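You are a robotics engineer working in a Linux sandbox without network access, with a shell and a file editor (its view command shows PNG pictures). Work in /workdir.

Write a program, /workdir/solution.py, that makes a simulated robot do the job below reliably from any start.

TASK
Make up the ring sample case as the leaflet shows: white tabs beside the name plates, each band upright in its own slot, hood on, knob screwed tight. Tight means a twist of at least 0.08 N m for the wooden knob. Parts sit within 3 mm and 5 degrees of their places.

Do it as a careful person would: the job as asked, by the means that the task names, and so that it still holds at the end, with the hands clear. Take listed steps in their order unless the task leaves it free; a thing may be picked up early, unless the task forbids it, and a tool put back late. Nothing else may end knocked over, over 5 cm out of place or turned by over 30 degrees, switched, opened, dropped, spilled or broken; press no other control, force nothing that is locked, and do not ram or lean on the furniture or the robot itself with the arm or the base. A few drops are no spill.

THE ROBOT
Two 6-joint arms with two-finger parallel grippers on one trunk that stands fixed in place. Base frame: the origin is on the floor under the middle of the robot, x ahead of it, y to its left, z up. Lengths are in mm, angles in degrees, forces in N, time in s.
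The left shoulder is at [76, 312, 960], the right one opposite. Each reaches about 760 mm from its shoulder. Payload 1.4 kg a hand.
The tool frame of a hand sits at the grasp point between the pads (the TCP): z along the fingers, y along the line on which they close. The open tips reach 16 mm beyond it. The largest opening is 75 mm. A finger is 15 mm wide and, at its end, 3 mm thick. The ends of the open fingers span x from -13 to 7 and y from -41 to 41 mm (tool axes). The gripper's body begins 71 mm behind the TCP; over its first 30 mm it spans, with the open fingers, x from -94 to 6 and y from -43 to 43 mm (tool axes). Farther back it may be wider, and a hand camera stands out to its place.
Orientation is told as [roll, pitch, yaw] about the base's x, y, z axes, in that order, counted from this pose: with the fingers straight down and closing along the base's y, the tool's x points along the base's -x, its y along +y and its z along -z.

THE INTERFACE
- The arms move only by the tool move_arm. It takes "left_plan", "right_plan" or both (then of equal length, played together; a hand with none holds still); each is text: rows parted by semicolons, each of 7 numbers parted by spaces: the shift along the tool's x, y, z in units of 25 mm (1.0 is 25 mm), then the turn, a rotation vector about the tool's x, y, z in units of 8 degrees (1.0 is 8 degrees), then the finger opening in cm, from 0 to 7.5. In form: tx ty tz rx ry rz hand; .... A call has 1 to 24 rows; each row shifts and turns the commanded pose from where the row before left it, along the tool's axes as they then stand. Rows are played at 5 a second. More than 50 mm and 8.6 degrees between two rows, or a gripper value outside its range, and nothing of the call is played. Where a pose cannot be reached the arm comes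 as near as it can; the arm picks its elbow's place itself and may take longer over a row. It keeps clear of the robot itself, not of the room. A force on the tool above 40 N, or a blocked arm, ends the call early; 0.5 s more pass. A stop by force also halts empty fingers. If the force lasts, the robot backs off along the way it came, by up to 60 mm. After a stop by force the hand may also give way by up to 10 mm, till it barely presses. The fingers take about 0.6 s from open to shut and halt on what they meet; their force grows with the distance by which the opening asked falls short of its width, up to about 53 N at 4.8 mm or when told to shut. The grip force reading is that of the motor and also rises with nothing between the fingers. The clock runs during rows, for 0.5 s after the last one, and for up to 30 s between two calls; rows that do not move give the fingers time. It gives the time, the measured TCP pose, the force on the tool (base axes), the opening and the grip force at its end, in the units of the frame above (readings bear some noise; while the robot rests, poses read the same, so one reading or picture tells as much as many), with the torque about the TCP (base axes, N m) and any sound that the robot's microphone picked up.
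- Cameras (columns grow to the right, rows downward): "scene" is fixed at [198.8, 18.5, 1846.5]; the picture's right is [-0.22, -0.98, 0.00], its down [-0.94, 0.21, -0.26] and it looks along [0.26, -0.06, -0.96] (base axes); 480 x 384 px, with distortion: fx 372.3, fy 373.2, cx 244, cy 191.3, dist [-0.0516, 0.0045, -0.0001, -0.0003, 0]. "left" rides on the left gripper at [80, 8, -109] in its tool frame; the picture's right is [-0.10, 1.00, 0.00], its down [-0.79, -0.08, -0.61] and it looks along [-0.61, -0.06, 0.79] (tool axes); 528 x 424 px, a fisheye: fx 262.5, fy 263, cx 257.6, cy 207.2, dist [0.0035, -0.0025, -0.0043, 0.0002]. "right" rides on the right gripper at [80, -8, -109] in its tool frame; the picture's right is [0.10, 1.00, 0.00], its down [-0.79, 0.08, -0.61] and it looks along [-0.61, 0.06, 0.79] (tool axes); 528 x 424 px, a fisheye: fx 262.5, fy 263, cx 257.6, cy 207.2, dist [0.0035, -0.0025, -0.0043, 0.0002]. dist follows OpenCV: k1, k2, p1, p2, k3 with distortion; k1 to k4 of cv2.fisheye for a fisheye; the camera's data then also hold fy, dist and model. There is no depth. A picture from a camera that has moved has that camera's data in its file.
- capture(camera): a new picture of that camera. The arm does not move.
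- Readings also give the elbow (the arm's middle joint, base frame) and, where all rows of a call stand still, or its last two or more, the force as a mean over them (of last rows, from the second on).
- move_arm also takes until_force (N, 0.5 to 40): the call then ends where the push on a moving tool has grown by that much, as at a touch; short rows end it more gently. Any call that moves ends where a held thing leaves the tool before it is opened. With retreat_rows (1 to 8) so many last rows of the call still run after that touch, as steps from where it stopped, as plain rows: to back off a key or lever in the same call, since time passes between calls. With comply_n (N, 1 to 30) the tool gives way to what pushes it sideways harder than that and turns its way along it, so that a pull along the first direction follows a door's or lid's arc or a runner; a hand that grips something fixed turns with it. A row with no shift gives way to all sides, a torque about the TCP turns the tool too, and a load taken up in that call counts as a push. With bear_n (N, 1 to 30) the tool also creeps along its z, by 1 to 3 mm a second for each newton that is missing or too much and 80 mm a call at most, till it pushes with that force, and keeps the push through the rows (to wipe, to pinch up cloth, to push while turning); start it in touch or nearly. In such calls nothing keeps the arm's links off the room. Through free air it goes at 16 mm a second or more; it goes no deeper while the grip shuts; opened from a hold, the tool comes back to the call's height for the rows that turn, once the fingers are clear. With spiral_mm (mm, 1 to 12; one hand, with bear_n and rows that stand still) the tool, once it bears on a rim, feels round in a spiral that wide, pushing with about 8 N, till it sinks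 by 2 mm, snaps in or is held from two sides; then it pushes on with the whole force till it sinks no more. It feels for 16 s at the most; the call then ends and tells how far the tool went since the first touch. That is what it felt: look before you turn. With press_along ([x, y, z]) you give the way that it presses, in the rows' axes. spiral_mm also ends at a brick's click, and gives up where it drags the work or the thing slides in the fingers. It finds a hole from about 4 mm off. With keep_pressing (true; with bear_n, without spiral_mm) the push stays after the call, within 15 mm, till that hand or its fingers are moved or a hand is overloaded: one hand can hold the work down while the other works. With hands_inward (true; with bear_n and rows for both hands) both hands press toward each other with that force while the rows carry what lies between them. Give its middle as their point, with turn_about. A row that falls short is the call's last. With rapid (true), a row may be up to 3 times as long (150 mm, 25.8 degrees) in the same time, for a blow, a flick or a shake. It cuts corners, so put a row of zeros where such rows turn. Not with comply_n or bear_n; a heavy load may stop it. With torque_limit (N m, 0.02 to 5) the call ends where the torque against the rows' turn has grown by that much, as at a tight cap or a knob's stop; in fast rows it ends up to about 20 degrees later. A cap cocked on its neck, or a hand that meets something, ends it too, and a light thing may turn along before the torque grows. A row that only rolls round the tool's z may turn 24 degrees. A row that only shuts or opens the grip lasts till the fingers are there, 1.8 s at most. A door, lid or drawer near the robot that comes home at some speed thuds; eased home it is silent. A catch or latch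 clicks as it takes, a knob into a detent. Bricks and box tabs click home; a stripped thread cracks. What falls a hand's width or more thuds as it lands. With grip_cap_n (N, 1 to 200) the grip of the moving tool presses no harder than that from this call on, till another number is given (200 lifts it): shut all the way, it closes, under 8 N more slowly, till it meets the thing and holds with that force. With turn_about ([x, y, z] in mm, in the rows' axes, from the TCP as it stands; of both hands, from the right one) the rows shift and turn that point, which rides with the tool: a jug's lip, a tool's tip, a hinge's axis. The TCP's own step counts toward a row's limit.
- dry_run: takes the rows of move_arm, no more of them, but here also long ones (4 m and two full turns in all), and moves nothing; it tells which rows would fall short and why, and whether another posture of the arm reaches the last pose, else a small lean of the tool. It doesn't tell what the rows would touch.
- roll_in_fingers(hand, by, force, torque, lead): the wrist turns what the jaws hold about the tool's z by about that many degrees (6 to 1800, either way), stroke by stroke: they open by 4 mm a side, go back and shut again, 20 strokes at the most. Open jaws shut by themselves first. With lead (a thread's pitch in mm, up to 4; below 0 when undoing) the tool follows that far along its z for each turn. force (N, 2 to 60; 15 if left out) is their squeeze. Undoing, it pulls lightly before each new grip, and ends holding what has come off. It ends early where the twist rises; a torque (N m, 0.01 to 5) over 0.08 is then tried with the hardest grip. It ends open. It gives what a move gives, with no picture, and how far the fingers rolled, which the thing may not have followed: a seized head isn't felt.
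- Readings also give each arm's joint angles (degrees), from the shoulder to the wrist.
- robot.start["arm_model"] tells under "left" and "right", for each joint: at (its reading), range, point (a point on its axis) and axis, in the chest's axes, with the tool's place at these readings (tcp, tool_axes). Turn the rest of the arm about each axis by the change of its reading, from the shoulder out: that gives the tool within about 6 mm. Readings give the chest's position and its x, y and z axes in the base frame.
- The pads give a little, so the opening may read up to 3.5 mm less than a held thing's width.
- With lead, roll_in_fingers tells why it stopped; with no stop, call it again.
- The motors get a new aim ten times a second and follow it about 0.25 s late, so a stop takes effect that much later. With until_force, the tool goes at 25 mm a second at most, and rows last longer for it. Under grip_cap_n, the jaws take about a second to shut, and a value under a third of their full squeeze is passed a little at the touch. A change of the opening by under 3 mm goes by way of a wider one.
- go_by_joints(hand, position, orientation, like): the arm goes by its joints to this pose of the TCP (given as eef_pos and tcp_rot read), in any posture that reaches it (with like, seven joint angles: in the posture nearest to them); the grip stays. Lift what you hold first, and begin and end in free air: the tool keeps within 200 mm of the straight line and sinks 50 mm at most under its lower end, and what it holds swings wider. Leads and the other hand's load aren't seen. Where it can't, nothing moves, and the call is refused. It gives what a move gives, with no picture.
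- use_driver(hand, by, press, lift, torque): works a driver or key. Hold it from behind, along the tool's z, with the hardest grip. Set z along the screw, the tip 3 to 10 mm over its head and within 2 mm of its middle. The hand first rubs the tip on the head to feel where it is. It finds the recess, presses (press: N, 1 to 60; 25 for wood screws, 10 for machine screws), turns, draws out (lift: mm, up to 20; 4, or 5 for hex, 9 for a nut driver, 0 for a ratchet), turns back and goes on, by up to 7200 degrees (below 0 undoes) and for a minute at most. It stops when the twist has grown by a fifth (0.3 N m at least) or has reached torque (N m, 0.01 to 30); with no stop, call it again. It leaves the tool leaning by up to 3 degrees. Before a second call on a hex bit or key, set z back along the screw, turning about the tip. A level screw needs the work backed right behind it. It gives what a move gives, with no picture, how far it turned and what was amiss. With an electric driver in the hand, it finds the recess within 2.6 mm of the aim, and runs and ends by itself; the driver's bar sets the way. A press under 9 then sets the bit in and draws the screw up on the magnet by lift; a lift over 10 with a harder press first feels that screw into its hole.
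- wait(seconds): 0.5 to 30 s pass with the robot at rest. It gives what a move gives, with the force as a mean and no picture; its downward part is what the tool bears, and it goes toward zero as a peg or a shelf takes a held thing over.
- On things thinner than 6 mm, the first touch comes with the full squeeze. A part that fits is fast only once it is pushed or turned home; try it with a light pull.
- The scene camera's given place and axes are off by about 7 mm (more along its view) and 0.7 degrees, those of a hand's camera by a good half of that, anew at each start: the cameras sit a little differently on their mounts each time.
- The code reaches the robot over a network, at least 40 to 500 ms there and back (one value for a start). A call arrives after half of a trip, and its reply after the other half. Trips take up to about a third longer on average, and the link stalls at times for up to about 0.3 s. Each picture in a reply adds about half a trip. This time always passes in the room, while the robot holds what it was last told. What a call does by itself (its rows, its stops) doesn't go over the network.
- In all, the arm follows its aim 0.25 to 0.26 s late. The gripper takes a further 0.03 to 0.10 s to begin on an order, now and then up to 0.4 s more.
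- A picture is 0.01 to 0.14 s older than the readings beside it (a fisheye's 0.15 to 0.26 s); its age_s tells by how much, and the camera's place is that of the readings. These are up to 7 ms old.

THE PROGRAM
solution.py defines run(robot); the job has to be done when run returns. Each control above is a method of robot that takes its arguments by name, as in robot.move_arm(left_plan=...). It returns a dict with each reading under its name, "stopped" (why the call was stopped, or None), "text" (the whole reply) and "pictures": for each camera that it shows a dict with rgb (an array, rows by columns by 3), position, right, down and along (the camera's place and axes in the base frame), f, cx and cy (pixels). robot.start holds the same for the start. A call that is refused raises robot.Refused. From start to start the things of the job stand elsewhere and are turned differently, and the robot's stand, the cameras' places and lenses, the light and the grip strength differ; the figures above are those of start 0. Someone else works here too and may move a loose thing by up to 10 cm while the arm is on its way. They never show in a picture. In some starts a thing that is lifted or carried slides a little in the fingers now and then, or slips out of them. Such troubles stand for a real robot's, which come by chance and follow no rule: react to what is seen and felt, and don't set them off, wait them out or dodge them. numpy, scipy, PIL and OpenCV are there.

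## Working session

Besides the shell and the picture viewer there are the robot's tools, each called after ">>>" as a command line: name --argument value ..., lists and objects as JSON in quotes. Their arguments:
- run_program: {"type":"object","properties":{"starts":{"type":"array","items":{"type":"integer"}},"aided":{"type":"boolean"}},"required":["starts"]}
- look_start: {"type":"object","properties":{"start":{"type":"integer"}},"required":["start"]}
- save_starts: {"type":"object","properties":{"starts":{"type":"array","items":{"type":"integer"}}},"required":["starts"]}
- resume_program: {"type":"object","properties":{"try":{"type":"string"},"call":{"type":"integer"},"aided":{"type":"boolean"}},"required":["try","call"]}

Start 0 reads:
time: 0.0
left_eef_pos: [256.1, 474.1, 956.3]
left_tcp_rot: [0.2, 0.9, 0.5]
left_contact_force: [1.2, -0.2, 0.0]
left_moment: [0.03, 0.03, 0.04]
left_finger_gap: 75.0
left_finger_force: 0.0
left_joint angles: [-35.6, 6.2, 0.0, 103.6, 70.8, 90.7, -35.1]
left_elbow: [98.8, 328.1, 1222.2]
right_eef_pos: [267.7, -453.0, 956.2]
right_tcp_rot: [0.2, 1.0, -0.5]
right_contact_force: [0.3, 0.3, 0.0]
right_moment: [0.0, 0.01, -0.01]
right_finger_gap: 75.0
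right_finger_force: 0.2
right_joint angles: [-31.2, 6.1, 0.0, 103.8, 71.1, 90.3, -30.7]
right_elbow: [100.9, -325.1, 1223.0]
chest position: [-0.0, 0.1, 960.0]
chest axes: [[1.0, -0.0002, 0.0], [0.0002, 1.0, 0.0], [0.0, 0.0, 1.0]]
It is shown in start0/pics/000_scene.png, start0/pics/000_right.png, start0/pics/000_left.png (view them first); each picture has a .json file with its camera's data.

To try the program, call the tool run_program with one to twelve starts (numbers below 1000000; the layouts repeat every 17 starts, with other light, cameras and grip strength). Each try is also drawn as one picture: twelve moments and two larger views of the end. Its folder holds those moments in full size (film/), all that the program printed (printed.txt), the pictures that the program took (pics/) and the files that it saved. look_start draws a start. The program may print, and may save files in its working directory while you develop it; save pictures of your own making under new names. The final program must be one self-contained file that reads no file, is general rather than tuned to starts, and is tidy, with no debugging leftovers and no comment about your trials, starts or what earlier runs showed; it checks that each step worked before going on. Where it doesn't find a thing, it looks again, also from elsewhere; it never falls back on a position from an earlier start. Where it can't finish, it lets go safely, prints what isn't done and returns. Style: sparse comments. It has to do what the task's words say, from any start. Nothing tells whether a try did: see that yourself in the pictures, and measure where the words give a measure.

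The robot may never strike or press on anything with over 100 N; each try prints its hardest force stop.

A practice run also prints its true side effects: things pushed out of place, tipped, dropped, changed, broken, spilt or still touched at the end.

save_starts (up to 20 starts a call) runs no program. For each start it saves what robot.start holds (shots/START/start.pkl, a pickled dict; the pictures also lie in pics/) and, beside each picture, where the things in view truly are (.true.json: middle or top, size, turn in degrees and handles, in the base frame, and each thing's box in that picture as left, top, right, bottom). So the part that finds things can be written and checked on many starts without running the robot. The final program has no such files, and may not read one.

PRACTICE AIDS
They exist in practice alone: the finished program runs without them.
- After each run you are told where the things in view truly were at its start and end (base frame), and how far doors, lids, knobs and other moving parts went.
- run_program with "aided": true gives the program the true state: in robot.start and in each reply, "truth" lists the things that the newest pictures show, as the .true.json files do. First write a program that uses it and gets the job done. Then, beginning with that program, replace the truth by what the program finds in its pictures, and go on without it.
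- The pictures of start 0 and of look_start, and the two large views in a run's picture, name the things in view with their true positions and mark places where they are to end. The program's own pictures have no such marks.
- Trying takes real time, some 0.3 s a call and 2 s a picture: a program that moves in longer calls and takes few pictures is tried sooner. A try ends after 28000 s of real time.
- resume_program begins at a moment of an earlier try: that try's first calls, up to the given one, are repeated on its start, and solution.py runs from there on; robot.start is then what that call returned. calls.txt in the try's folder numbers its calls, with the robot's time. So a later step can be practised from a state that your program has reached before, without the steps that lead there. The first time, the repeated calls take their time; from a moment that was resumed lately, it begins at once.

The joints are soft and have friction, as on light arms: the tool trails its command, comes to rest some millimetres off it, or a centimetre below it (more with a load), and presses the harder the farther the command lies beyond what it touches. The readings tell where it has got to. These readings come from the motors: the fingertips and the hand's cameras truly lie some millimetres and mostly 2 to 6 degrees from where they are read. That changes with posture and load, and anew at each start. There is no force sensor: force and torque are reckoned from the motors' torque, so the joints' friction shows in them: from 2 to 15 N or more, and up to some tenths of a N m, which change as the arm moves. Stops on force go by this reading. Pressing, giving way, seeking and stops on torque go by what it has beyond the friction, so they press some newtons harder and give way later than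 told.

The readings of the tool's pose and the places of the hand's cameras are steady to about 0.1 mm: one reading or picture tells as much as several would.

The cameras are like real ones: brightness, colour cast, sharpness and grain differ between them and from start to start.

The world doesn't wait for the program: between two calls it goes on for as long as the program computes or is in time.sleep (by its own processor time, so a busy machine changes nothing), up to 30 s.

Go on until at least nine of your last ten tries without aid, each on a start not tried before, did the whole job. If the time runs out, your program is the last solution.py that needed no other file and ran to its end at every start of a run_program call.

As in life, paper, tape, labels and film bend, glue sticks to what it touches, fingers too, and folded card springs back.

```bash
cd /workdir; ls -laR . | head -50; cat start0/pics/*.json; nproc; free -g; python3 -c "import cv2, scipy, numpy; print(cv2.__version__, scipy.__version__, numpy.__version__)"
```

```text
.:
total 16
drwxr-xr-x  4 agent agent 4096 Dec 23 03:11 .
drwxr-xr-x 22 root  root  4096 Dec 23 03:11 ..
drwxr-xr-x  2 agent agent 4096 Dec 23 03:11 pics
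drwxr-xr-x  3 agent agent 4096 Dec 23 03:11 start0

./pics:
total 8
drwxr-xr-x 2 agent agent 4096 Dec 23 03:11 .
drwxr-xr-x 4 agent agent 4096 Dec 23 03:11 ..

./start0:
total 12
drwxr-xr-x 3 agent agent 4096 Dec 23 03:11 .
drwxr-xr-x 4 agent agent 4096 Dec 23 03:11 ..
drwxr-xr-x 2 agent agent 4096 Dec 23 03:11 pics

./start0/pics:
total 872
drwxr-xr-x 2 agent agent   4096 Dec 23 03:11 .
drwxr-xr-x 3 agent agent   4096 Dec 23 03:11 ..
-rw-r--r-- 1 agent agent    272 Jan  1  1970 000_left.json
-rw-r--r-- 1 agent agent 270269 Jan  1  1970 000_left.png
-rw-r--r-- 1 agent agent    273 Jan  1  1970 000_right.json
-rw-r--r-- 1 agent agent 296545 Jan  1  1970 000_right.png
-rw-r--r-- 1 agent agent    276 Jan  1  1970 000_scene.json
-rw-r--r-- 1 agent agent 302608 Jan  1  1970 000_scene.png
{"position": [177.8, 479.1, 1067.6], "right": [0.0897, 0.996, 0.0025], "down": [0.7977, -0.0733, 0.5986], "along": [0.5964, -0.0517, -0.801], "f": 262.5, "cx": 257.6, "cy": 207.2, "fy": 263.0, "dist": [0.0035, -0.0025, -0.0043, 0.0002], "model": "fisheye", "age_s": 0.234}{"position": [189.2, -460.1, 1067.9], "right": [-0.0889, 0.996, 0.0057], "down": [0.7986, 0.0679, 0.5981], "along": [0.5953, 0.0577, -0.8014], "f": 262.5, "cx": 257.6, "cy": 207.2, "fy": 263.0, "dist": [0.0035, -0.0025, -0.0043, 0.0002], "model": "fisheye", "age_s": 0.201}{"position": [198.8, 18.5, 1846.5], "right": [-0.2157, -0.9765, 0.0], "down": [-0.9422, 0.2081, -0.2625], "along": [0.2564, -0.0566, -0.9649], "f": 372.3, "cx": 244.0, "cy": 191.3, "fy": 373.2, "dist": [-0.0516, 0.0045, -0.0001, -0.0003, 0], "model": "radial", "age_s": 0.126}2
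               total        used        free      shared  buff/cache   available
Mem:               3           0           3           0           0           3
Swap:              0           0           0
4.12.0 1.16.1 2.3.5
```

View /workdir/start0/pics/000_scene.png

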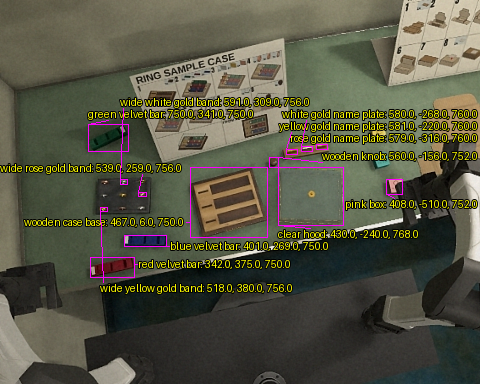

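View /workdir/start0/pics/000_right.png

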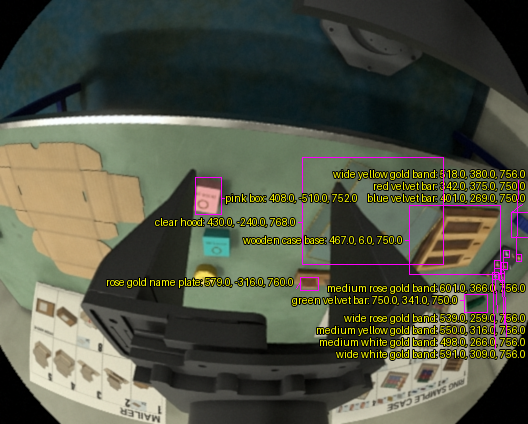

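View /workdir/start0/pics/000_left.png

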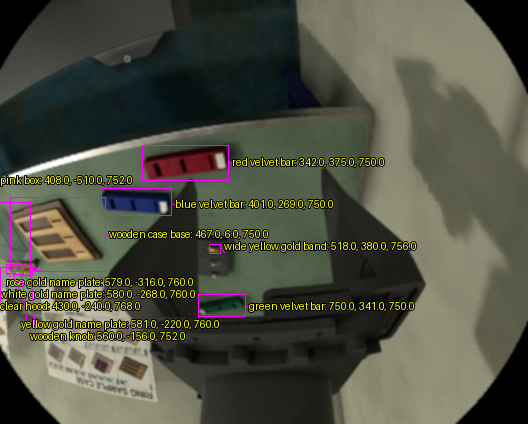

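>>> save_starts --starts '[0,1,2,3,4,5,6,7,8,9,10,11,12,13,14,15,16]'

```text
shots/0: start.pkl, pics/000_scene.true.json, pics/000_right.true.json, pics/000_left.true.json
shots/1: start.pkl, pics/000_scene.true.json, pics/000_right.true.json, pics/000_left.true.json
shots/2: start.pkl, pics/000_scene.true.json, pics/000_right.true.json, pics/000_left.true.json
shots/3: start.pkl, pics/000_scene.true.json, pics/000_right.true.json, pics/000_left.true.json
shots/4: start.pkl, pics/000_scene.true.json, pics/000_right.true.json, pics/000_left.true.json
shots/5: start.pkl, pics/000_scene.true.json, pics/000_right.true.json, pics/000_left.true.json
shots/6: start.pkl, pics/000_scene.true.json, pics/000_right.true.json, pics/000_left.true.json
shots/7: start.pkl, pics/000_scene.true.json, pics/000_right.true.json, pics/000_left.true.json
shots/8: start.pkl, pics/000_scene.true.json, pics/000_right.true.json, pics/000_left.true.json
shots/9: start.pkl, pics/000_scene.true.json, pics/000_right.true.json, pics/000_left.true.json
shots/10: start.pkl, pics/000_scene.true.json, pics/000_right.true.json, pics/000_left.true.json
shots/11: start.pkl, pics/000_scene.true.json, pics/000_right.true.json, pics/000_left.true.json
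shots/12: start.pkl, pics/000_scene.true.json, pics/000_right.true.json, pics/000_left.true.json
shots/13: start.pkl, pics/000_scene.true.json, pics/000_right.true.json, pics/000_left.true.json
shots/14: start.pkl, pics/000_scene.true.json, pics/000_right.true.json, pics/000_left.true.json
shots/15: start.pkl, pics/000_scene.true.json, pics/000_right.true.json, pics/000_left.true.json
shots/16: start.pkl, pics/000_scene.true.json, pics/000_right.true.json, pics/000_left.true.json
```

>>> look_start --start 1

```text
time: 0.0
left_eef_pos: [275.7, 445.5, 956.6]
left_tcp_rot: [-0.3, 0.5, 0.6]
left_contact_force: [0.7, -0.1, 0.2]
left_moment: [0.02, -0.02, -0.01]
left_finger_gap: 75.0
left_finger_force: 0.1
left_joint angles: [-29.4, 6.4, 0.0, 103.2, 70.9, 90.0, -28.8]
left_elbow: [103.3, 324.1, 1221.9]
right_eef_pos: [346.9, -187.9, 958.3]
right_tcp_rot: [0.7, -0.1, 0.3]
right_contact_force: [0.6, 0.3, 0.3]
right_moment: [0.01, 0.02, 0.0]
right_finger_gap: 75.0
right_finger_force: 0.0
right_joint angles: [18.5, 16.8, 0.0, 90.1, 72.8, 89.4, 18.2]
right_elbow: [151.0, -268.9, 1212.8]
chest position: [0.0, -0.1, 960.0]
chest axes: [[1.0, -0.0002, 0.0], [0.0002, 1.0, 0.0], [0.0, 0.0, 1.0]]
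pictures: runs/002_start1/pics/000_scene.png, runs/002_start1/pics/000_right.png, runs/002_start1/pics/000_left.png
```

```bash
cd /workdir; ls -R shots/0; cat shots/0/pics/000_scene.true.json; echo; python3 -c "
import pickle
d=pickle.load(open('shots/0/start.pkl','rb'))
for k,v in d.items():
    if k=='pictures':
        for c,p in v.items():
            print(c,{kk:(vv if kk!='rgb' else vv.shape) for kk,vv in p.items()})
    else: print(k,repr(v))
"
```

```text
shots/0:
pics
start.pkl

shots/0/pics:
000_left.json
000_left.png
000_left.true.json
000_right.json
000_right.png
000_right.true.json
000_scene.json
000_scene.png
000_scene.true.json
{"time_s": 0.0, "things": [{"name": "wooden case base", "centre": [467.0, 6.0, 750.0], "size": [200.0, 172.0, 20.0], "yaw": -86.0, "tilt": 0, "foot_top_z": [740.0, 760.0], "box": [190, 167, 267, 237]}, {"name": "blue velvet bar", "centre": [401.0, 269.0, 750.0], "size": [120.0, 30.0, 20.0], "yaw": -102.0, "tilt": 0, "foot_top_z": [740.0, 760.0], "box": [124, 235, 166, 246]}, {"name": "rose gold name plate", "centre": [579.0, -316.0, 760.0], "size": [30.0, 4.0, 28.0], "yaw": -91.0, "tilt": 0, "foot_top_z": [746.0, 774.0], "box": [316, 144, 327, 149]}, {"name": "medium rose gold band", "centre": [601.0, 366.0, 756.0], "size": [21.0, 21.0, 6.0], "yaw": -100.0, "tilt": 90, "foot_top_z": [743.0, 769.0]}, {"name": "wide rose gold band", "centre": [539.0, 259.0, 756.0], "size": [21.0, 21.0, 8.0], "yaw": -100.0, "tilt": 90, "foot_top_z": [743.0, 769.0], "box": [138, 192, 146, 196]}, {"name": "red velvet bar", "centre": [342.0, 375.0, 750.0], "size": [120.0, 30.0, 20.0], "yaw": -89.0, "tilt": 0, "foot_top_z": [740.0, 760.0], "box": [90, 257, 134, 277]}, {"name": "yellow gold name plate", "centre": [581.0, -220.0, 760.0], "size": [30.0, 4.0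, 28.0], "yaw": -91.0, "tilt": 0, "foot_top_z": [746.0, 774.0], "box": [286, 149, 297, 154]}, {"name": "medium yellow gold band", "centre": [550.0, 316.0, 756.0], "size": [21.0, 21.0, 6.0], "yaw": -100.0, "tilt": 90, "foot_top_z": [743.0, 769.0]}, {"name": "wide yellow gold band", "centre": [518.0, 380.0, 756.0], "size": [21.0, 21.0, 8.0], "yaw": -100.0, "tilt": 90, "foot_top_z": [743.0, 769.0], "box": [100, 207, 107, 211]}, {"name": "green velvet bar", "centre": [750.0, 341.0, 750.0], "size": [120.0, 30.0, 20.0], "yaw": 106.0, "tilt": 0, "foot_top_z": [740.0, 760.0], "box": [88, 124, 128, 151]}, {"name": "white gold name plate", "centre": [580.0, -268.0, 760.0], "size": [30.0, 4.0, 28.0], "yaw": -91.0, "tilt": 0, "foot_top_z": [746.0, 774.0], "box": [301, 146, 312, 151]}, {"name": "medium white gold band", "centre": [498.0, 266.0, 756.0], "size": [21.0, 21.0, 6.0], "yaw": -100.0, "tilt": 90, "foot_top_z": [743.0, 769.0]}, {"name": "wide white gold band", "centre": [591.0, 309.0, 756.0], "size": [21.0, 21.0, 8.0], "yaw": -100.0, "tilt": 90, "foot_top_z": [743.0, 769.0], "box": [120, 179, 127, 184]}, {"name": "clear hood", "centre": [430.0, -240.0, 768.0], "size": [186.0, 156.0, 57.0], "yaw": -104.0, "tilt": 0, "foot_top_z": [740.0, 797.0], "box": [278, 167, 343, 225]}, {"name": "wooden knob", "centre": [560.0, -156.0, 752.0], "size": [26.0, 26.0, 24.0], "yaw": -70.0, "tilt": 0, "foot_top_z": [740.0, 764.0], "box": [269, 157, 278, 167]}, {"name": "pink box", "centre": [408.0, -510.0, 752.0], "size": [42.0, 42.0, 24.0], "yaw": -96.0, "tilt": 0, "foot_top_z": [740.0, 764.0], "box": [386, 179, 402, 194]}]}
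stopped None
text 'time: 0.0\nleft_eef_pos: [256.1, 474.1, 956.3]\nleft_tcp_rot: [0.2, 0.9, 0.5]\nleft_contact_force: [1.2, -0.2, 0.0]\nleft_moment: [0.03, 0.03, 0.04]\nleft_finger_gap: 75.0\nleft_finger_force: 0.0\nleft_joint angles: [-35.6, 6.2, 0.0, 103.6, 70.8, 90.7, -35.1]\nleft_elbow: [98.8, 328.1, 1222.2]\nright_eef_pos: [267.7, -453.0, 956.2]\nright_tcp_rot: [0.2, 1.0, -0.5]\nright_contact_force: [0.3, 0.3, 0.0]\nright_moment: [0.0, 0.01, -0.01]\nright_finger_gap: 75.0\nright_finger_force: 0.2\nright_joint angles: [-31.2, 6.1, 0.0, 103.8, 71.1, 90.3, -30.7]\nright_elbow: [100.9, -325.1, 1223.0]\nchest position: [-0.0, 0.1, 960.0]\nchest axes: [[1.0, -0.0002, 0.0], [0.0002, 1.0, 0.0], [0.0, 0.0, 1.0]]'
time 0.0
left_eef_pos [256.1, 474.1, 956.3]
left_tcp_rot [0.2, 0.9, 0.5]
left_contact_force [1.2, -0.2, 0.0]
left_moment [0.03, 0.03, 0.04]
left_finger_gap 75.0
left_finger_force 0.0
left_joint angles [-35.6, 6.2, 0.0, 103.6, 70.8, 90.7, -35.1]
left_elbow [98.8, 328.1, 1222.2]
right_eef_pos [267.7, -453.0, 956.2]
right_tcp_rot [0.2, 1.0, -0.5]
right_contact_force [0.3, 0.3, 0.0]
right_moment [0.0, 0.01, -0.01]
right_finger_gap 75.0
right_finger_force 0.2
right_joint angles [-31.2, 6.1, 0.0, 103.8, 71.1, 90.3, -30.7]
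right_elbow [100.9, -325.1, 1223.0]
chest position [-0.0, 0.1, 960.0]
chest axes [[1.0, -0.0002, 0.0], [0.0002, 1.0, 0.0], [0.0, 0.0, 1.0]]
scene {'position': array([ 198.8,   18.5, 1846.5]), 'right': array([-0.2157, -0.9765,  0.    ]), 'down': array([-0.9422,  0.2081, -0.2625]), 'along': array([ 0.2564, -0.0566, -0.9649]), 'f': 372.3, 'cx': 244.0, 'cy': 191.3, 'fy': 373.2, 'dist': array([-0.0516,  0.0045, -0.0001, -0.0003,  0.    ]), 'model': 'radial', 'age_s': 0.126, 'rgb': (384, 480, 3)}
right {'position': array([ 189.2, -460.1, 1067.9]), 'right': array([-0.0889,  0.996 ,  0.0057]), 'down': array([0.7986, 0.0679, 0.5981]), 'along': array([ 0.5953,  0.0577, -0.8014]), 'f': 262.5, 'cx': 257.6, 'cy': 207.2, 'fy': 263.0, 'dist': array([ 0.0035, -0.0025, -0.0043,  0.0002]), 'model': 'fisheye', 'age_s': 0.201, 'rgb': (424, 528, 3)}
left {'position': array([ 177.8,  479.1, 1067.6]), 'right': array([0.0897, 0.996 , 0.0025]), 'down': array([ 0.7977, -0.0733,  0.5986]), 'along': array([ 0.5964, -0.0517, -0.801 ]), 'f': 262.5, 'cx': 257.6, 'cy': 207.2, 'fy': 263.0, 'dist': array([ 0.0035, -0.0025, -0.0043,  0.0002]), 'model': 'fisheye', 'age_s': 0.234, 'rgb': (424, 528, 3)}
arm_model {'left': {'at': [-35.63, 6.17, 0.0, 103.63, 70.77, 90.71, -35.13], 'range': [[-148.0, 173.0], [-88.0, 118.0], [0.0, 0.0], [2.0, 175.0], [-88.0, 88.0], [2.0, 178.0], [-118.0, 118.0]], 'point': [[60.0, 300.0, -40.9], [76.3, 311.6, 0.0], [76.3, 311.6, 0.0], [99.4, 328.2, 262.5], [303.2, 474.3, 235.9], [334.7, 496.9, 161.5], [302.1, 474.0, 126.6]], 'axis': [[0.0, 0.0, -1.0], [-0.5825, 0.8128, 0.0], [0.0, 0.0, 0.0], [-0.5825, 0.8128, 0.0], [-0.5825, 0.8128, 0.0], [0.8128, 0.5825, -0.0102], [0.0154, -0.0041, 0.9999]], 'slides': [False, False, False, False, False, False, False], 'tcp': [256.1, 474.2, -3.7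], 'tool_axes': [[-0.9998, -0.0086, 0.0154], [-0.0085, 1.0, 0.0042], [-0.0154, 0.0041, -0.9999]]}, 'right': {'at': [-31.17, 6.08, 0.0, 103.76, 71.11, 90.29, -30.69], 'range': [[-148.0, 173.0], [-88.0, 118.0], [0.0, 0.0], [2.0, 175.0], [-88.0, 88.0], [2.0, 178.0], [-118.0, 118.0]], 'point': [[60.0, -300.0, -40.9], [77.1, -310.3, 0.0], [77.1, -310.3, 0.0], [101.1, -324.8, 262.5], [315.7, -454.6, 235.8], [348.4, -474.4, 161.1], [314.0, -453.8, 126.5]], 'axis': [[0.0, 0.0, 1.0], [0.5175, 0.8557, 0.0], [0.0, 0.0, 0.0], [0.5175, 0.8557, 0.0], [0.5175, 0.8557, 0.0], [-0.8556, 0.5174, 0.0167], [-0.0169, 0.0043, -0.9998]], 'slides': [False, False, False, False, False, False, False], 'tcp': [267.8, -452.9, -3.7], 'tool_axes': [[-0.9998, 0.0081, 0.017], [0.0082, 1.0, 0.0042], [-0.0169, 0.0043, -0.9998]]}}
```

View /workdir/runs/002_start1/pics/000_scene.png

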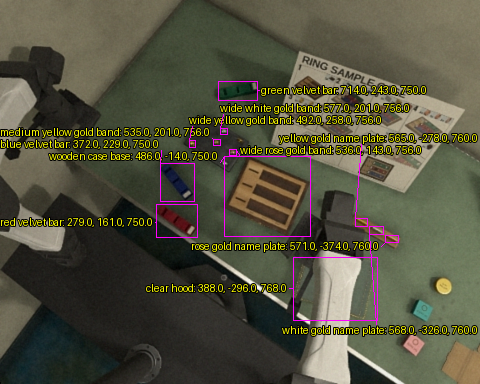

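```bash
cd /workdir; mkdir -p dev; cat > dev/mont.py <<'E'
import pickle, numpy as np, cv2
ims=[]
for s in range(17):
    d=pickle.load(open(f'shots/{s}/start.pkl','rb'))
    im=d['pictures']['scene']['rgb'][:,:,::-1].copy()
    cv2.putText(im,str(s),(5,20),0,0.7,(0,255,255),2)
    ims.append(im)
ims.append(ims[0]*0)
for k in range(2):
    m=np.vstack([np.hstack(ims[k*9+r*3:k*9+r*3+3]) for r in range(3)])
    cv2.imwrite(f'dev/m{k}.png',m)
d=pickle.load(open(f'shots/0/start.pkl','rb'))
im=d['pictures']['scene']['rgb'][:,:,::-1]
cv2.imwrite('dev/s0.png',cv2.resize(im[30:290,70:420],None,fx=4,fy=4,interpolation=cv2.INTER_CUBIC))
E
python3 dev/mont.py
python3 - <<'E'
import json,glob
for s in range(17):
    T={}
    for f in glob.glob(f'/workdir/shots/{s}/pics/*.true.json'):
        for t in json.load(open(f))['things']: T[t['name']]=t
    print('---',s)
    for n in sorted(T):
        t=T[n]
        if s<2 or 'band' not in n: print('  ',n,t['centre'],t['size'] if s<2 else '',t['yaw'],t['tilt'], {k:v for k,v in t.items() if k not in ('name','centre','size','yaw','tilt','box','foot_top_z')} or '')
E
```

```text
--- 0
   blue velvet bar [401.0, 269.0, 750.0] [120.0, 30.0, 20.0] -102.0 0 
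   clear hood [430.0, -240.0, 768.0] [186.0, 156.0, 57.0] -104.0 0 
   green velvet bar [750.0, 341.0, 750.0] [120.0, 30.0, 20.0] 106.0 0 
   medium rose gold band [601.0, 366.0, 756.0] [21.0, 21.0, 6.0] -100.0 90 
   medium white gold band [498.0, 266.0, 756.0] [21.0, 21.0, 6.0] -100.0 90 
   medium yellow gold band [550.0, 316.0, 756.0] [21.0, 21.0, 6.0] -100.0 90 
   pink box [408.0, -510.0, 752.0] [42.0, 42.0, 24.0] -96.0 0 
   red velvet bar [342.0, 375.0, 750.0] [120.0, 30.0, 20.0] -89.0 0 
   rose gold name plate [579.0, -316.0, 760.0] [30.0, 4.0, 28.0] -91.0 0 
   white gold name plate [580.0, -268.0, 760.0] [30.0, 4.0, 28.0] -91.0 0 
   wide rose gold band [539.0, 259.0, 756.0] [21.0, 21.0, 8.0] -100.0 90 
   wide white gold band [591.0, 309.0, 756.0] [21.0, 21.0, 8.0] -100.0 90 
   wide yellow gold band [518.0, 380.0, 756.0] [21.0, 21.0, 8.0] -100.0 90 
   wooden case base [467.0, 6.0, 750.0] [200.0, 172.0, 20.0] -86.0 0 
   wooden knob [560.0, -156.0, 752.0] [26.0, 26.0, 24.0] -70.0 0 
   yellow gold name plate [581.0, -220.0, 760.0] [30.0, 4.0, 28.0] -91.0 0 
--- 1
   blue velvet bar [372.0, 229.0, 750.0] [120.0, 30.0, 20.0] 73.0 0 
   clear hood [388.0, -296.0, 768.0] [186.0, 156.0, 57.0] -74.0 0 
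   green velvet bar [714.0, 243.0, 750.0] [120.0, 30.0, 20.0] 136.0 0 
   medium rose gold band [576.0, 259.0, 756.0] [21.0, 21.0, 6.0] -89.0 90 
   medium white gold band [494.0, 142.0, 756.0] [21.0, 21.0, 6.0] -89.0 90 
   medium yellow gold band [535.0, 201.0, 756.0] [21.0, 21.0, 6.0] -89.0 90 
   narrow rose gold band [493.0, 200.0, 756.0] [21.0, 21.0, 3.0] -89.0 90 
   red velvet bar [279.0, 161.0, 750.0] [120.0, 30.0, 20.0] 90.0 0 
   rose gold name plate [571.0, -374.0, 760.0] [30.0, 4.0, 28.0] -86.0 0 
   white gold name plate [568.0, -326.0, 760.0] [30.0, 4.0, 28.0] -86.0 0 
   wide rose gold band [536.0, 143.0, 756.0] [21.0, 21.0, 8.0] -89.0 90 
   wide white gold band [577.0, 201.0, 756.0] [21.0, 21.0, 8.0] -89.0 90 
   wide yellow gold band [492.0, 258.0, 756.0] [21.0, 21.0, 8.0] -89.0 90 
   wooden case base [486.0, -14.0, 750.0] [200.0, 172.0, 20.0] -80.0 0 
   wooden knob [556.0, -173.0, 752.0] [26.0, 26.0, 24.0] 130.0 0 
   yellow gold name plate [565.0, -278.0, 760.0] [30.0, 4.0, 28.0] -86.0 0 
--- 2
   blue velvet bar [244.0, 193.0, 750.0]  -86.0 0 
   green velvet bar [323.0, 176.0, 750.0]  -89.0 0 
   red velvet bar [299.0, 351.0, 750.0]  -77.0 0 
   rose gold name plate [450.0, -237.0, 760.0]  -74.0 0 
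   white gold name plate [437.0, -191.0, 760.0]  -74.0 0 
   wooden case base [279.0, 8.0, 750.0]  178.0 0 
   yellow gold name plate [424.0, -145.0, 760.0]  -74.0 0 
--- 3
   blue velvet bar [489.0, 358.0, 750.0]  4.0 0 
   clear hood [387.0, -234.0, 768.0]  160.0 0 
   green velvet bar [325.0, 147.0, 750.0]  37.0 0 
   red velvet bar [366.0, 266.0, 750.0]  24.0 0 
   rose gold name plate [548.0, -378.0, 760.0]  -95.0 0 
   slotted strip [553.0, -330.0, 747.0]  -95.0 0 
   white gold name plate [553.0, -330.0, 760.0]  -95.0 0 
   wooden case base [498.0, -17.0, 750.0]  1.0 0 
   wooden knob [568.0, -140.0, 752.0]  89.0 0 
   yellow gold name plate [557.0, -282.0, 760.0]  -95.0 0 
--- 4
   blue velvet bar [435.0, 196.0, 750.0]  100.0 0 
   clear hood [435.0, -312.0, 768.0]  83.0 0 
   green velvet bar [397.0, 423.0, 750.0]  24.0 0 
   red velvet bar [356.0, 223.0, 750.0]  90.0 0 
   rose gold name plate [565.0, -328.0, 760.0]  -118.0 0 
   slotted strip [588.0, -286.0, 747.0]  -118.0 0 
   white gold name plate [588.0, -286.0, 760.0]  -118.0 0 
   wooden case base [474.0, 16.0, 750.0]  180.0 0 
   wooden knob [434.0, -163.0, 752.0]  112.0 0 
   yellow gold name plate [611.0, -244.0, 760.0]  -118.0 0 
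--- 5
   blue velvet bar [296.0, 236.0, 750.0]  -84.0 0 
   clear hood [305.0, -229.0, 768.0]  69.0 0 
   green velvet bar [390.0, 296.0, 750.0]  -79.0 0 
   red velvet bar [544.0, 377.0, 750.0]  165.0 0 
   rose gold name plate [562.0, -208.0, 760.0]  -86.0 0 
   white gold name plate [559.0, -160.0, 760.0]  -86.0 0 
   wooden case base [351.0, 24.0, 750.0]  156.0 0 
   yellow gold name plate [555.0, -112.0, 760.0]  -86.0 0 
--- 6
   blue velvet bar [295.0, 299.0, 750.0]  -48.0 0 
   clear hood [303.0, -139.0, 768.0]  -81.0 0 
   green velvet bar [411.0, 538.0, 750.0]  162.0 0 
   red velvet bar [251.0, 445.0, 750.0]  -123.0 0 
   rose gold name plate [498.0, -161.0, 760.0]  -77.0 0 
   white gold name plate [488.0, -114.0, 760.0]  -77.0 0 
   wooden case base [360.0, 136.0, 750.0]  178.0 0 
   wooden knob [507.0, 19.0, 752.0]  -134.0 0 
   yellow gold name plate [477.0, -68.0, 760.0]  -77.0 0 
--- 7
   blue velvet bar [275.0, 284.0, 750.0]  -106.0 0 
   clear hood [278.0, -222.0, 768.0]  -75.0 0 
   green velvet bar [248.0, 389.0, 750.0]  3.0 0 
   red velvet bar [198.0, 277.0, 750.0]  83.0 0 
   rose gold name plate [501.0, -269.0, 760.0]  -74.0 0 
   white gold name plate [487.0, -223.0, 760.0]  -74.0 0 
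   wooden case base [306.0, 49.0, 750.0]  -102.0 0 
   yellow gold name plate [473.0, -177.0, 760.0]  -74.0 0 
--- 8
   blue velvet bar [383.0, 442.0, 750.0]  -88.0 0 
   clear hood [367.0, -161.0, 768.0]  83.0 0 
   green velvet bar [381.0, 302.0, 750.0]  -96.0 0 
   red velvet bar [297.0, 443.0, 750.0]  72.0 0 
   rose gold name plate [525.0, -198.0, 760.0]  -94.0 0 
   slotted strip [528.0, -150.0, 747.0]  -94.0 0 
   white gold name plate [528.0, -150.0, 760.0]  -94.0 0 
   wooden case base [395.0, 105.0, 750.0]  74.0 0 
   wooden knob [548.0, 22.0, 752.0]  18.0 0 
   yellow gold name plate [532.0, -102.0, 760.0]  -94.0 0 
--- 9
   blue velvet bar [412.0, 232.0, 750.0]  46.0 0 
   clear hood [397.0, -296.0, 768.0]  -85.0 0 
   green velvet bar [443.0, 425.0, 750.0]  -56.0 0 
   red velvet bar [366.0, 99.0, 750.0]  -4.0 0 
   rose gold name plate [553.0, -383.0, 760.0]  -79.0 0 
   white gold name plate [544.0, -336.0, 760.0]  -79.0 0 
   wooden case base [393.0, -49.0, 750.0]  -167.0 0 
   yellow gold name plate [535.0, -288.0, 760.0]  -79.0 0 
--- 10
   blue velvet bar [361.0, 175.0, 750.0]  172.0 0 
   clear hood [380.0, -282.0, 768.0]  -107.0 0 
   green velvet bar [567.0, -65.0, 750.0]  94.0 0 
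   red velvet bar [326.0, 300.0, 750.0]  57.0 0 
   rose gold name plate [608.0, -277.0, 760.0]  -92.0 0 
   slotted strip [610.0, -229.0, 747.0]  -92.0 0 
   white gold name plate [610.0, -229.0, 760.0]  -92.0 0 
   wooden case base [408.0, -3.0, 750.0]  162.0 0 
   wooden knob [523.0, -214.0, 752.0]  -154.0 0 
   yellow gold name plate [612.0, -181.0, 760.0]  -92.0 0 
--- 11
   black drying rack [546.0, 288.0, 747.0]  -88.0 0 
   blue velvet bar [373.0, 305.0, 750.0]  -90.0 0 
   clear hood [393.0, -207.0, 768.0]  -108.0 0 
   green velvet bar [430.0, 288.0, 750.0]  95.0 0 
   red velvet bar [313.0, 266.0, 750.0]  -88.0 0 
   rose gold name plate [542.0, -231.0, 760.0]  -104.0 0 
   slotted strip [554.0, -184.0, 747.0]  -104.0 0 
   white gold name plate [554.0, -184.0, 760.0]  -104.0 0 
   wooden case base [417.0, 71.0, 750.0]  -99.0 0 
   wooden knob [556.0, 76.0, 752.0]  126.0 0 
   yellow gold name plate [565.0, -138.0, 760.0]  -104.0 0 
--- 12
   blue velvet bar [331.0, 240.0, 750.0]  -90.0 0 
   clear hood [303.0, -300.0, 768.0]  -95.0 0 
   green velvet bar [250.0, 31.0, 750.0]  -85.0 0 
   red velvet bar [259.0, 176.0, 750.0]  95.0 0 
   rose gold name plate [479.0, -332.0, 760.0]  -124.0 0 
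   white gold name plate [506.0, -292.0, 760.0]  -124.0 0 
   wooden case base [440.0, -23.0, 750.0]  164.0 0 
   yellow gold name plate [533.0, -253.0, 760.0]  -124.0 0 
--- 13
   blue velvet bar [376.0, 375.0, 750.0]  10.0 0 
   clear hood [338.0, -255.0, 768.0]  -89.0 0 
   green velvet bar [378.0, 209.0, 750.0]  -95.0 0 
   red velvet bar [275.0, 245.0, 750.0]  156.0 0 
   rose gold name plate [459.0, -357.0, 760.0]  -105.0 0 
   white gold name plate [472.0, -310.0, 760.0]  -105.0 0 
   wooden case base [438.0, -14.0, 750.0]  -89.0 0 
   yellow gold name plate [484.0, -264.0, 760.0]  -105.0 0 
--- 14
   blue velvet bar [258.0, 62.0, 750.0]  88.0 0 
   clear hood [293.0, -314.0, 768.0]  -75.0 0 
   green velvet bar [317.0, 241.0, 750.0]  -90.0 0 
   red velvet bar [249.0, 348.0, 750.0]  -176.0 0 
   rose gold name plate [480.0, -310.0, 760.0]  -86.0 0 
   white gold name plate [476.0, -262.0, 760.0]  -86.0 0 
   wooden case base [401.0, -3.0, 750.0]  -180.0 0 
   yellow gold name plate [472.0, -215.0, 760.0]  -86.0 0 
--- 15
   black drying rack [496.0, 174.0, 747.0]  -92.0 0 
   blue velvet bar [523.0, -73.0, 750.0]  89.0 0 
   clear hood [339.0, -305.0, 768.0]  -90.0 0 
   green velvet bar [379.0, 140.0, 750.0]  -94.0 0 
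   red velvet bar [304.0, 259.0, 750.0]  167.0 0 
   rose gold name plate [490.0, -411.0, 760.0]  -117.0 0 
   white gold name plate [512.0, -368.0, 760.0]  -117.0 0 
   wooden case base [359.0, -68.0, 750.0]  146.0 0 
   wooden knob [459.0, -261.0, 752.0]  -80.0 0 
   yellow gold name plate [534.0, -326.0, 760.0]  -117.0 0 
--- 16
   blue velvet bar [338.0, 395.0, 750.0]  107.0 0 
   clear hood [342.0, -238.0, 768.0]  -84.0 0 
   green velvet bar [335.0, 211.0, 750.0]  150.0 0 
   red velvet bar [239.0, 240.0, 750.0]  95.0 0 
   rose gold name plate [495.0, -318.0, 760.0]  -84.0 0 
   white gold name plate [490.0, -270.0, 760.0]  -84.0 0 
   wooden case base [451.0, 38.0, 750.0]  -6.0 0 
   yellow gold name plate [485.0, -223.0, 760.0]  -84.0 0 
```

View /workdir/dev/m0.png

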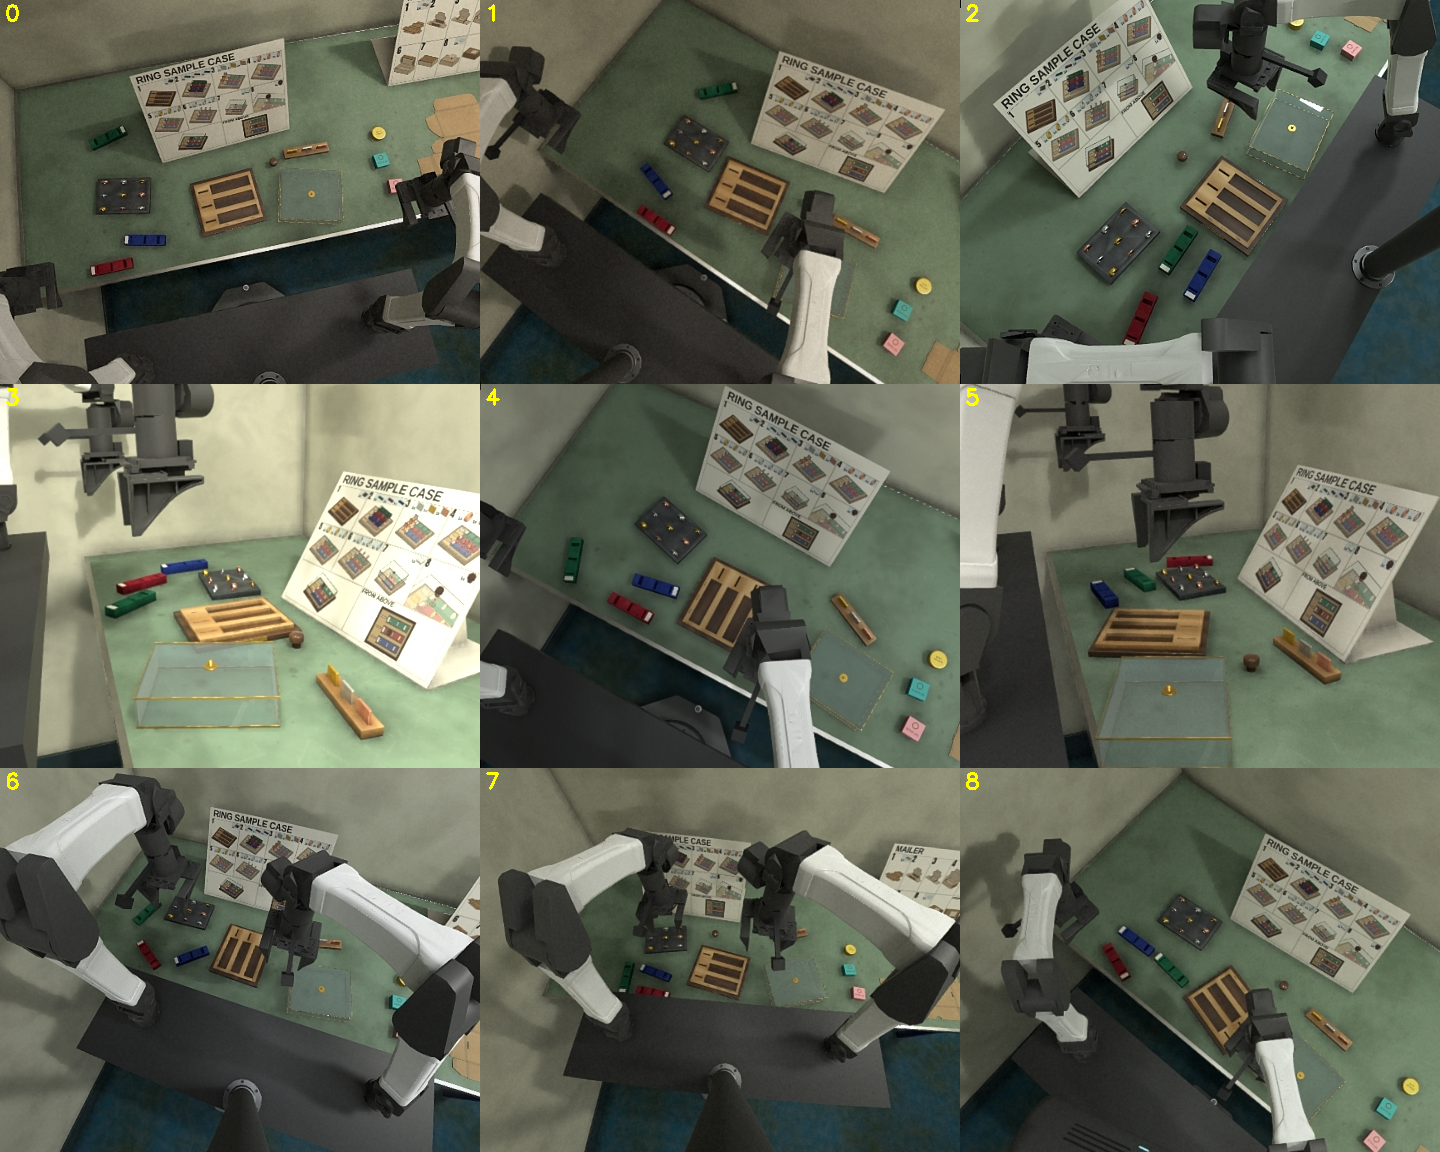

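View /workdir/dev/m1.png

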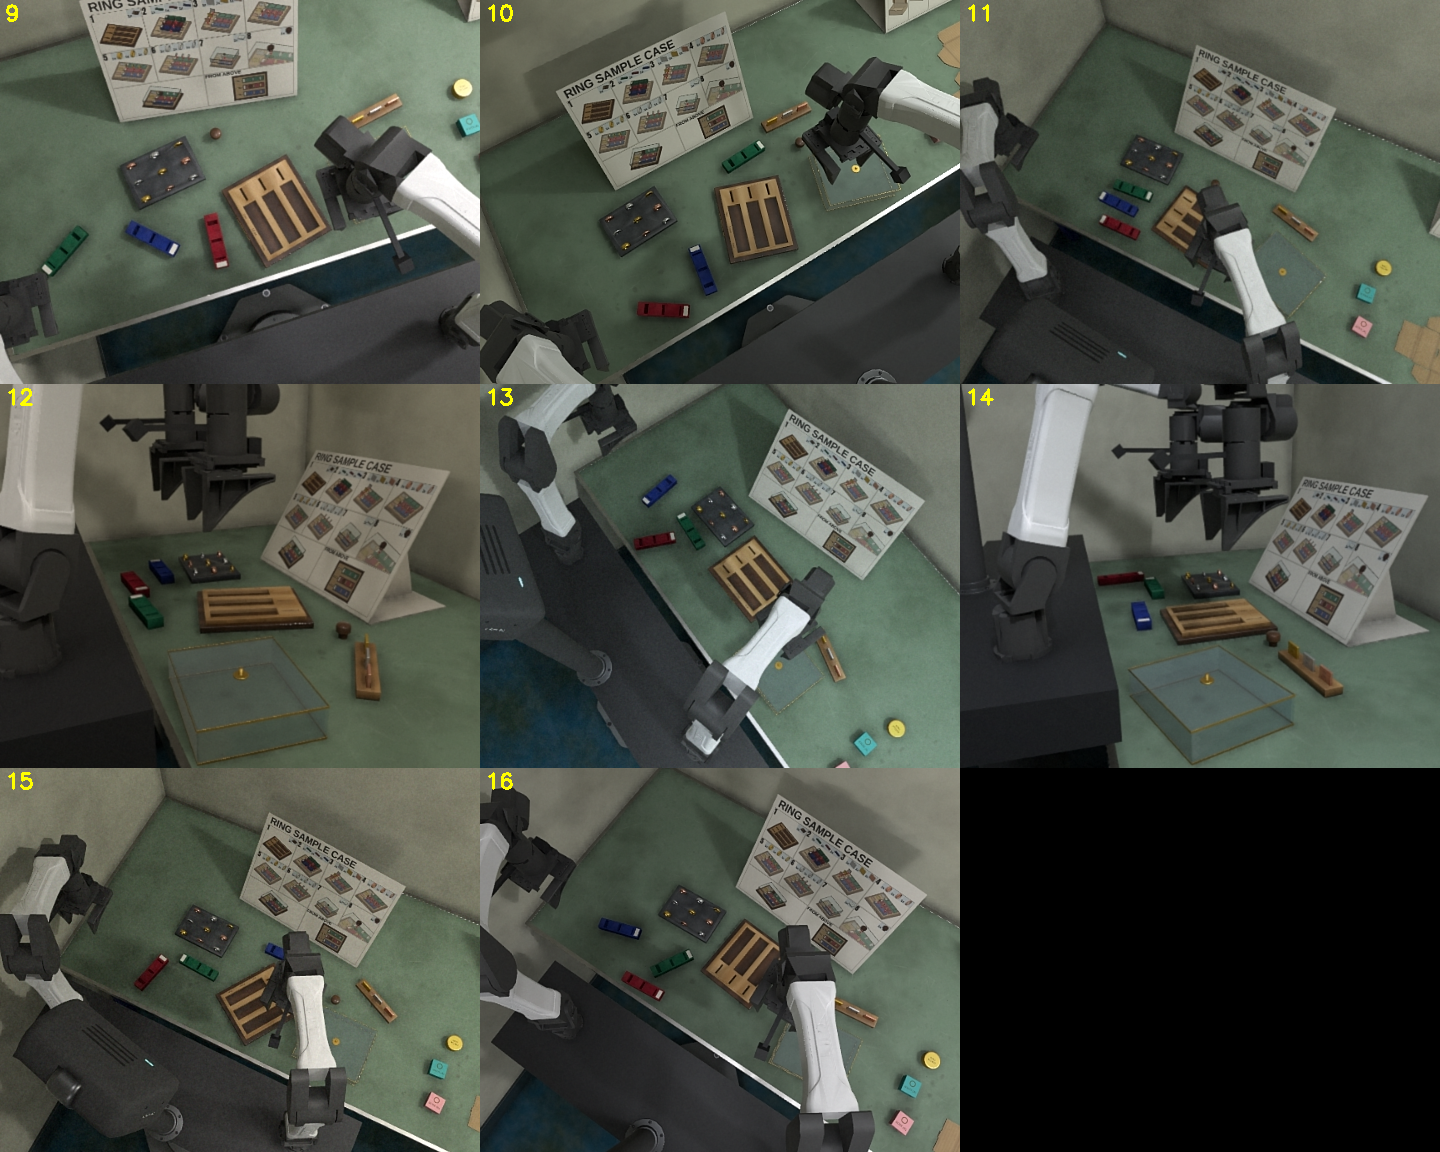

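View /workdir/dev/s0.png

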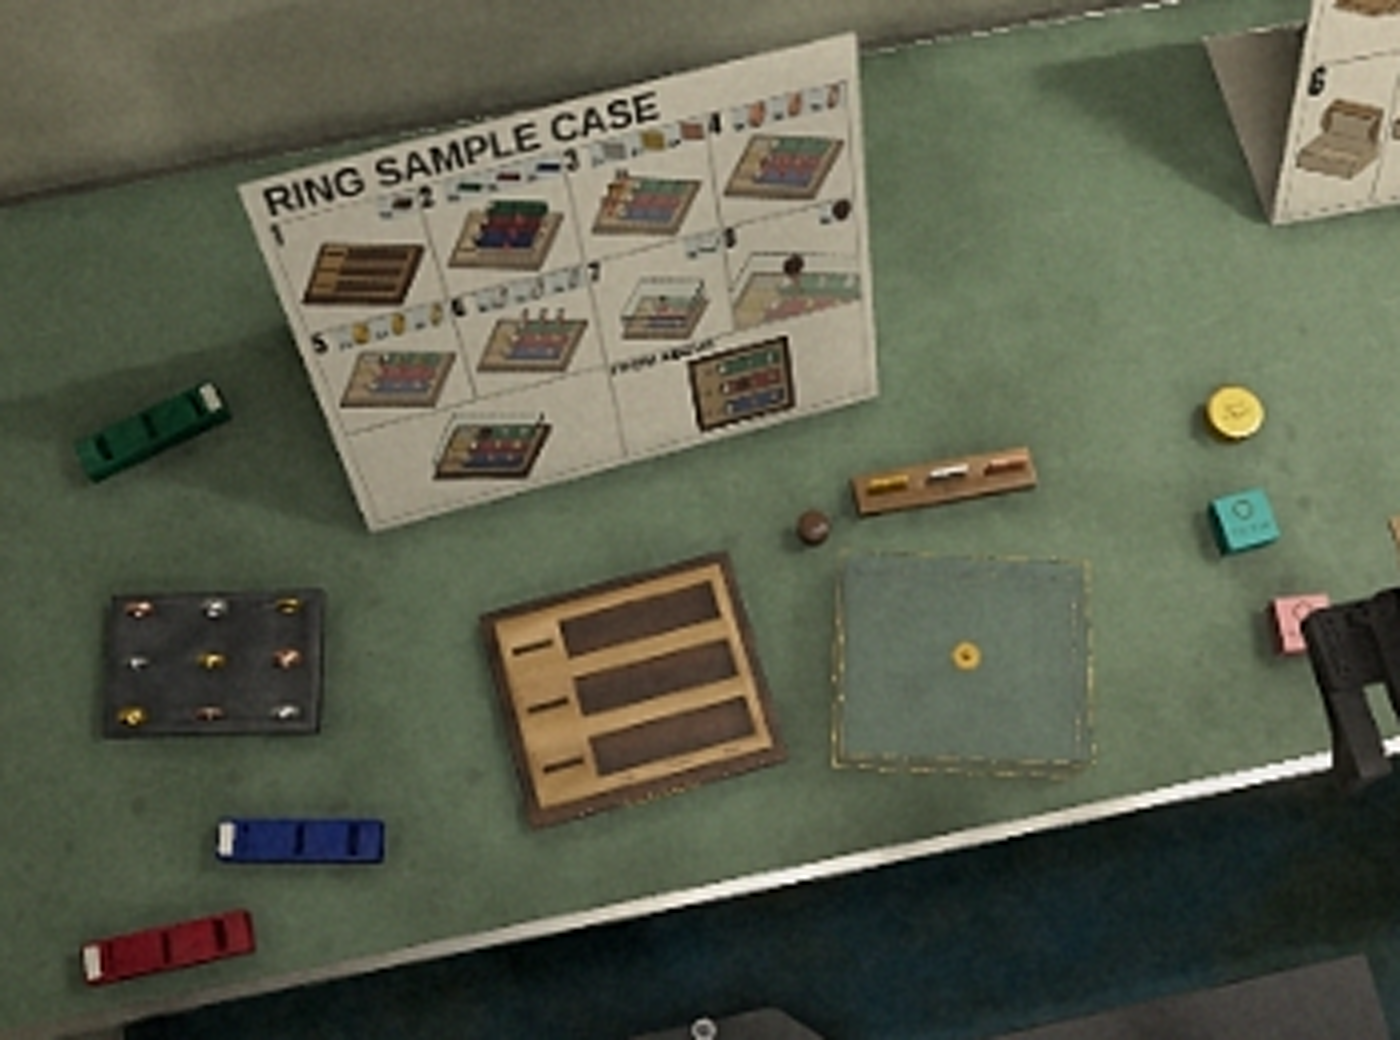

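```bash
cd /workdir; cat > solution.py <<'E'
import numpy as np, pickle, os, sys, time
from scipy.spatial.transform import Rotation as Rot
R0=np.diag([-1.,1,-1])
def rpy(r): return Rot.from_euler('xyz',r,degrees=True).as_matrix()@R0
LOG=[]
class Arm:
    def __init__(s,robot,h):
        s.r=robot; s.h=h; st=robot.start
        s.p=np.array(st[h+'_eef_pos'],float); s.R=rpy(st[h+'_tcp_rot']); s.g=7.5
    def go(s,p,R,g=None,step=30,**kw):
        p=np.array(p,float)
        if g is not None: s.g=g
        rv=Rot.from_matrix(s.R.T@R).as_rotvec()
        n=max(1,int(np.ceil(max(np.linalg.norm(p-s.p)/step,np.degrees(np.linalg.norm(rv))/8))))
        rows=[];d=(p-s.p)/n;Rc=s.R
        for i in range(n):
            rows.append(' '.join('%.5f'%v for v in [*(Rc.T@d/25),*(np.degrees(rv/n)/8),s.g]))
            Rc=Rc@Rot.from_rotvec(rv/n).as_matrix()
        for i in range(0,n,24):
            o=s.r.move_arm(**{s.h+'_plan':';'.join(rows[i:i+24])},**kw)
        s.p=p;s.R=R
        print(s.h,'cmd',p.round(1),Rot.from_matrix(R@R0).as_euler('xyz',degrees=True).round(1),'got',o[s.h+'_eef_pos'],o[s.h+'_tcp_rot'],o[s.h+'_contact_force'],o[s.h+'_joint angles'],o['stopped'],list(o['pictures']),o['time'])
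        LOG.append(o)
        return o
def run(robot):
    print(os.getcwd(),os.listdir('.'),sys.version,dir(robot))
    print(robot.start['truth'])
    L=Arm(robot,'left');Rr=Arm(robot,'right')
    o=L.go(L.p,L.R); print(o['text']); print(o.keys())
    o=L.go(L.p,L.R)
    o=L.go([400,270,850],rpy([0,0,0]))
    o=robot.capture(camera='left'); print(o['text'],o.keys(),o['truth']);LOG.append(o)
    for p,r in [([400,270,800],[0,0,-12]),([400,270,800],[0,0,-102]),([550,316,830],[0,0,-100]),([550,316,800],[0,0,-10]),([467,6,830],[0,0,0]),([467,6,830],[0,20,0]),([467,6,830],[0,0,-86]),
       ([600,100,900],[0,-25,0]),([600,0,900],[0,-25,0]),([600,-80,900],[0,-25,0])]:
        o=L.go(p,rpy(r))
        if not o['pictures']:
            LOG.append(robot.capture(camera='left'))
    pickle.dump(LOG,open('log.pkl','wb'))
E
```

```text
(no output)
```

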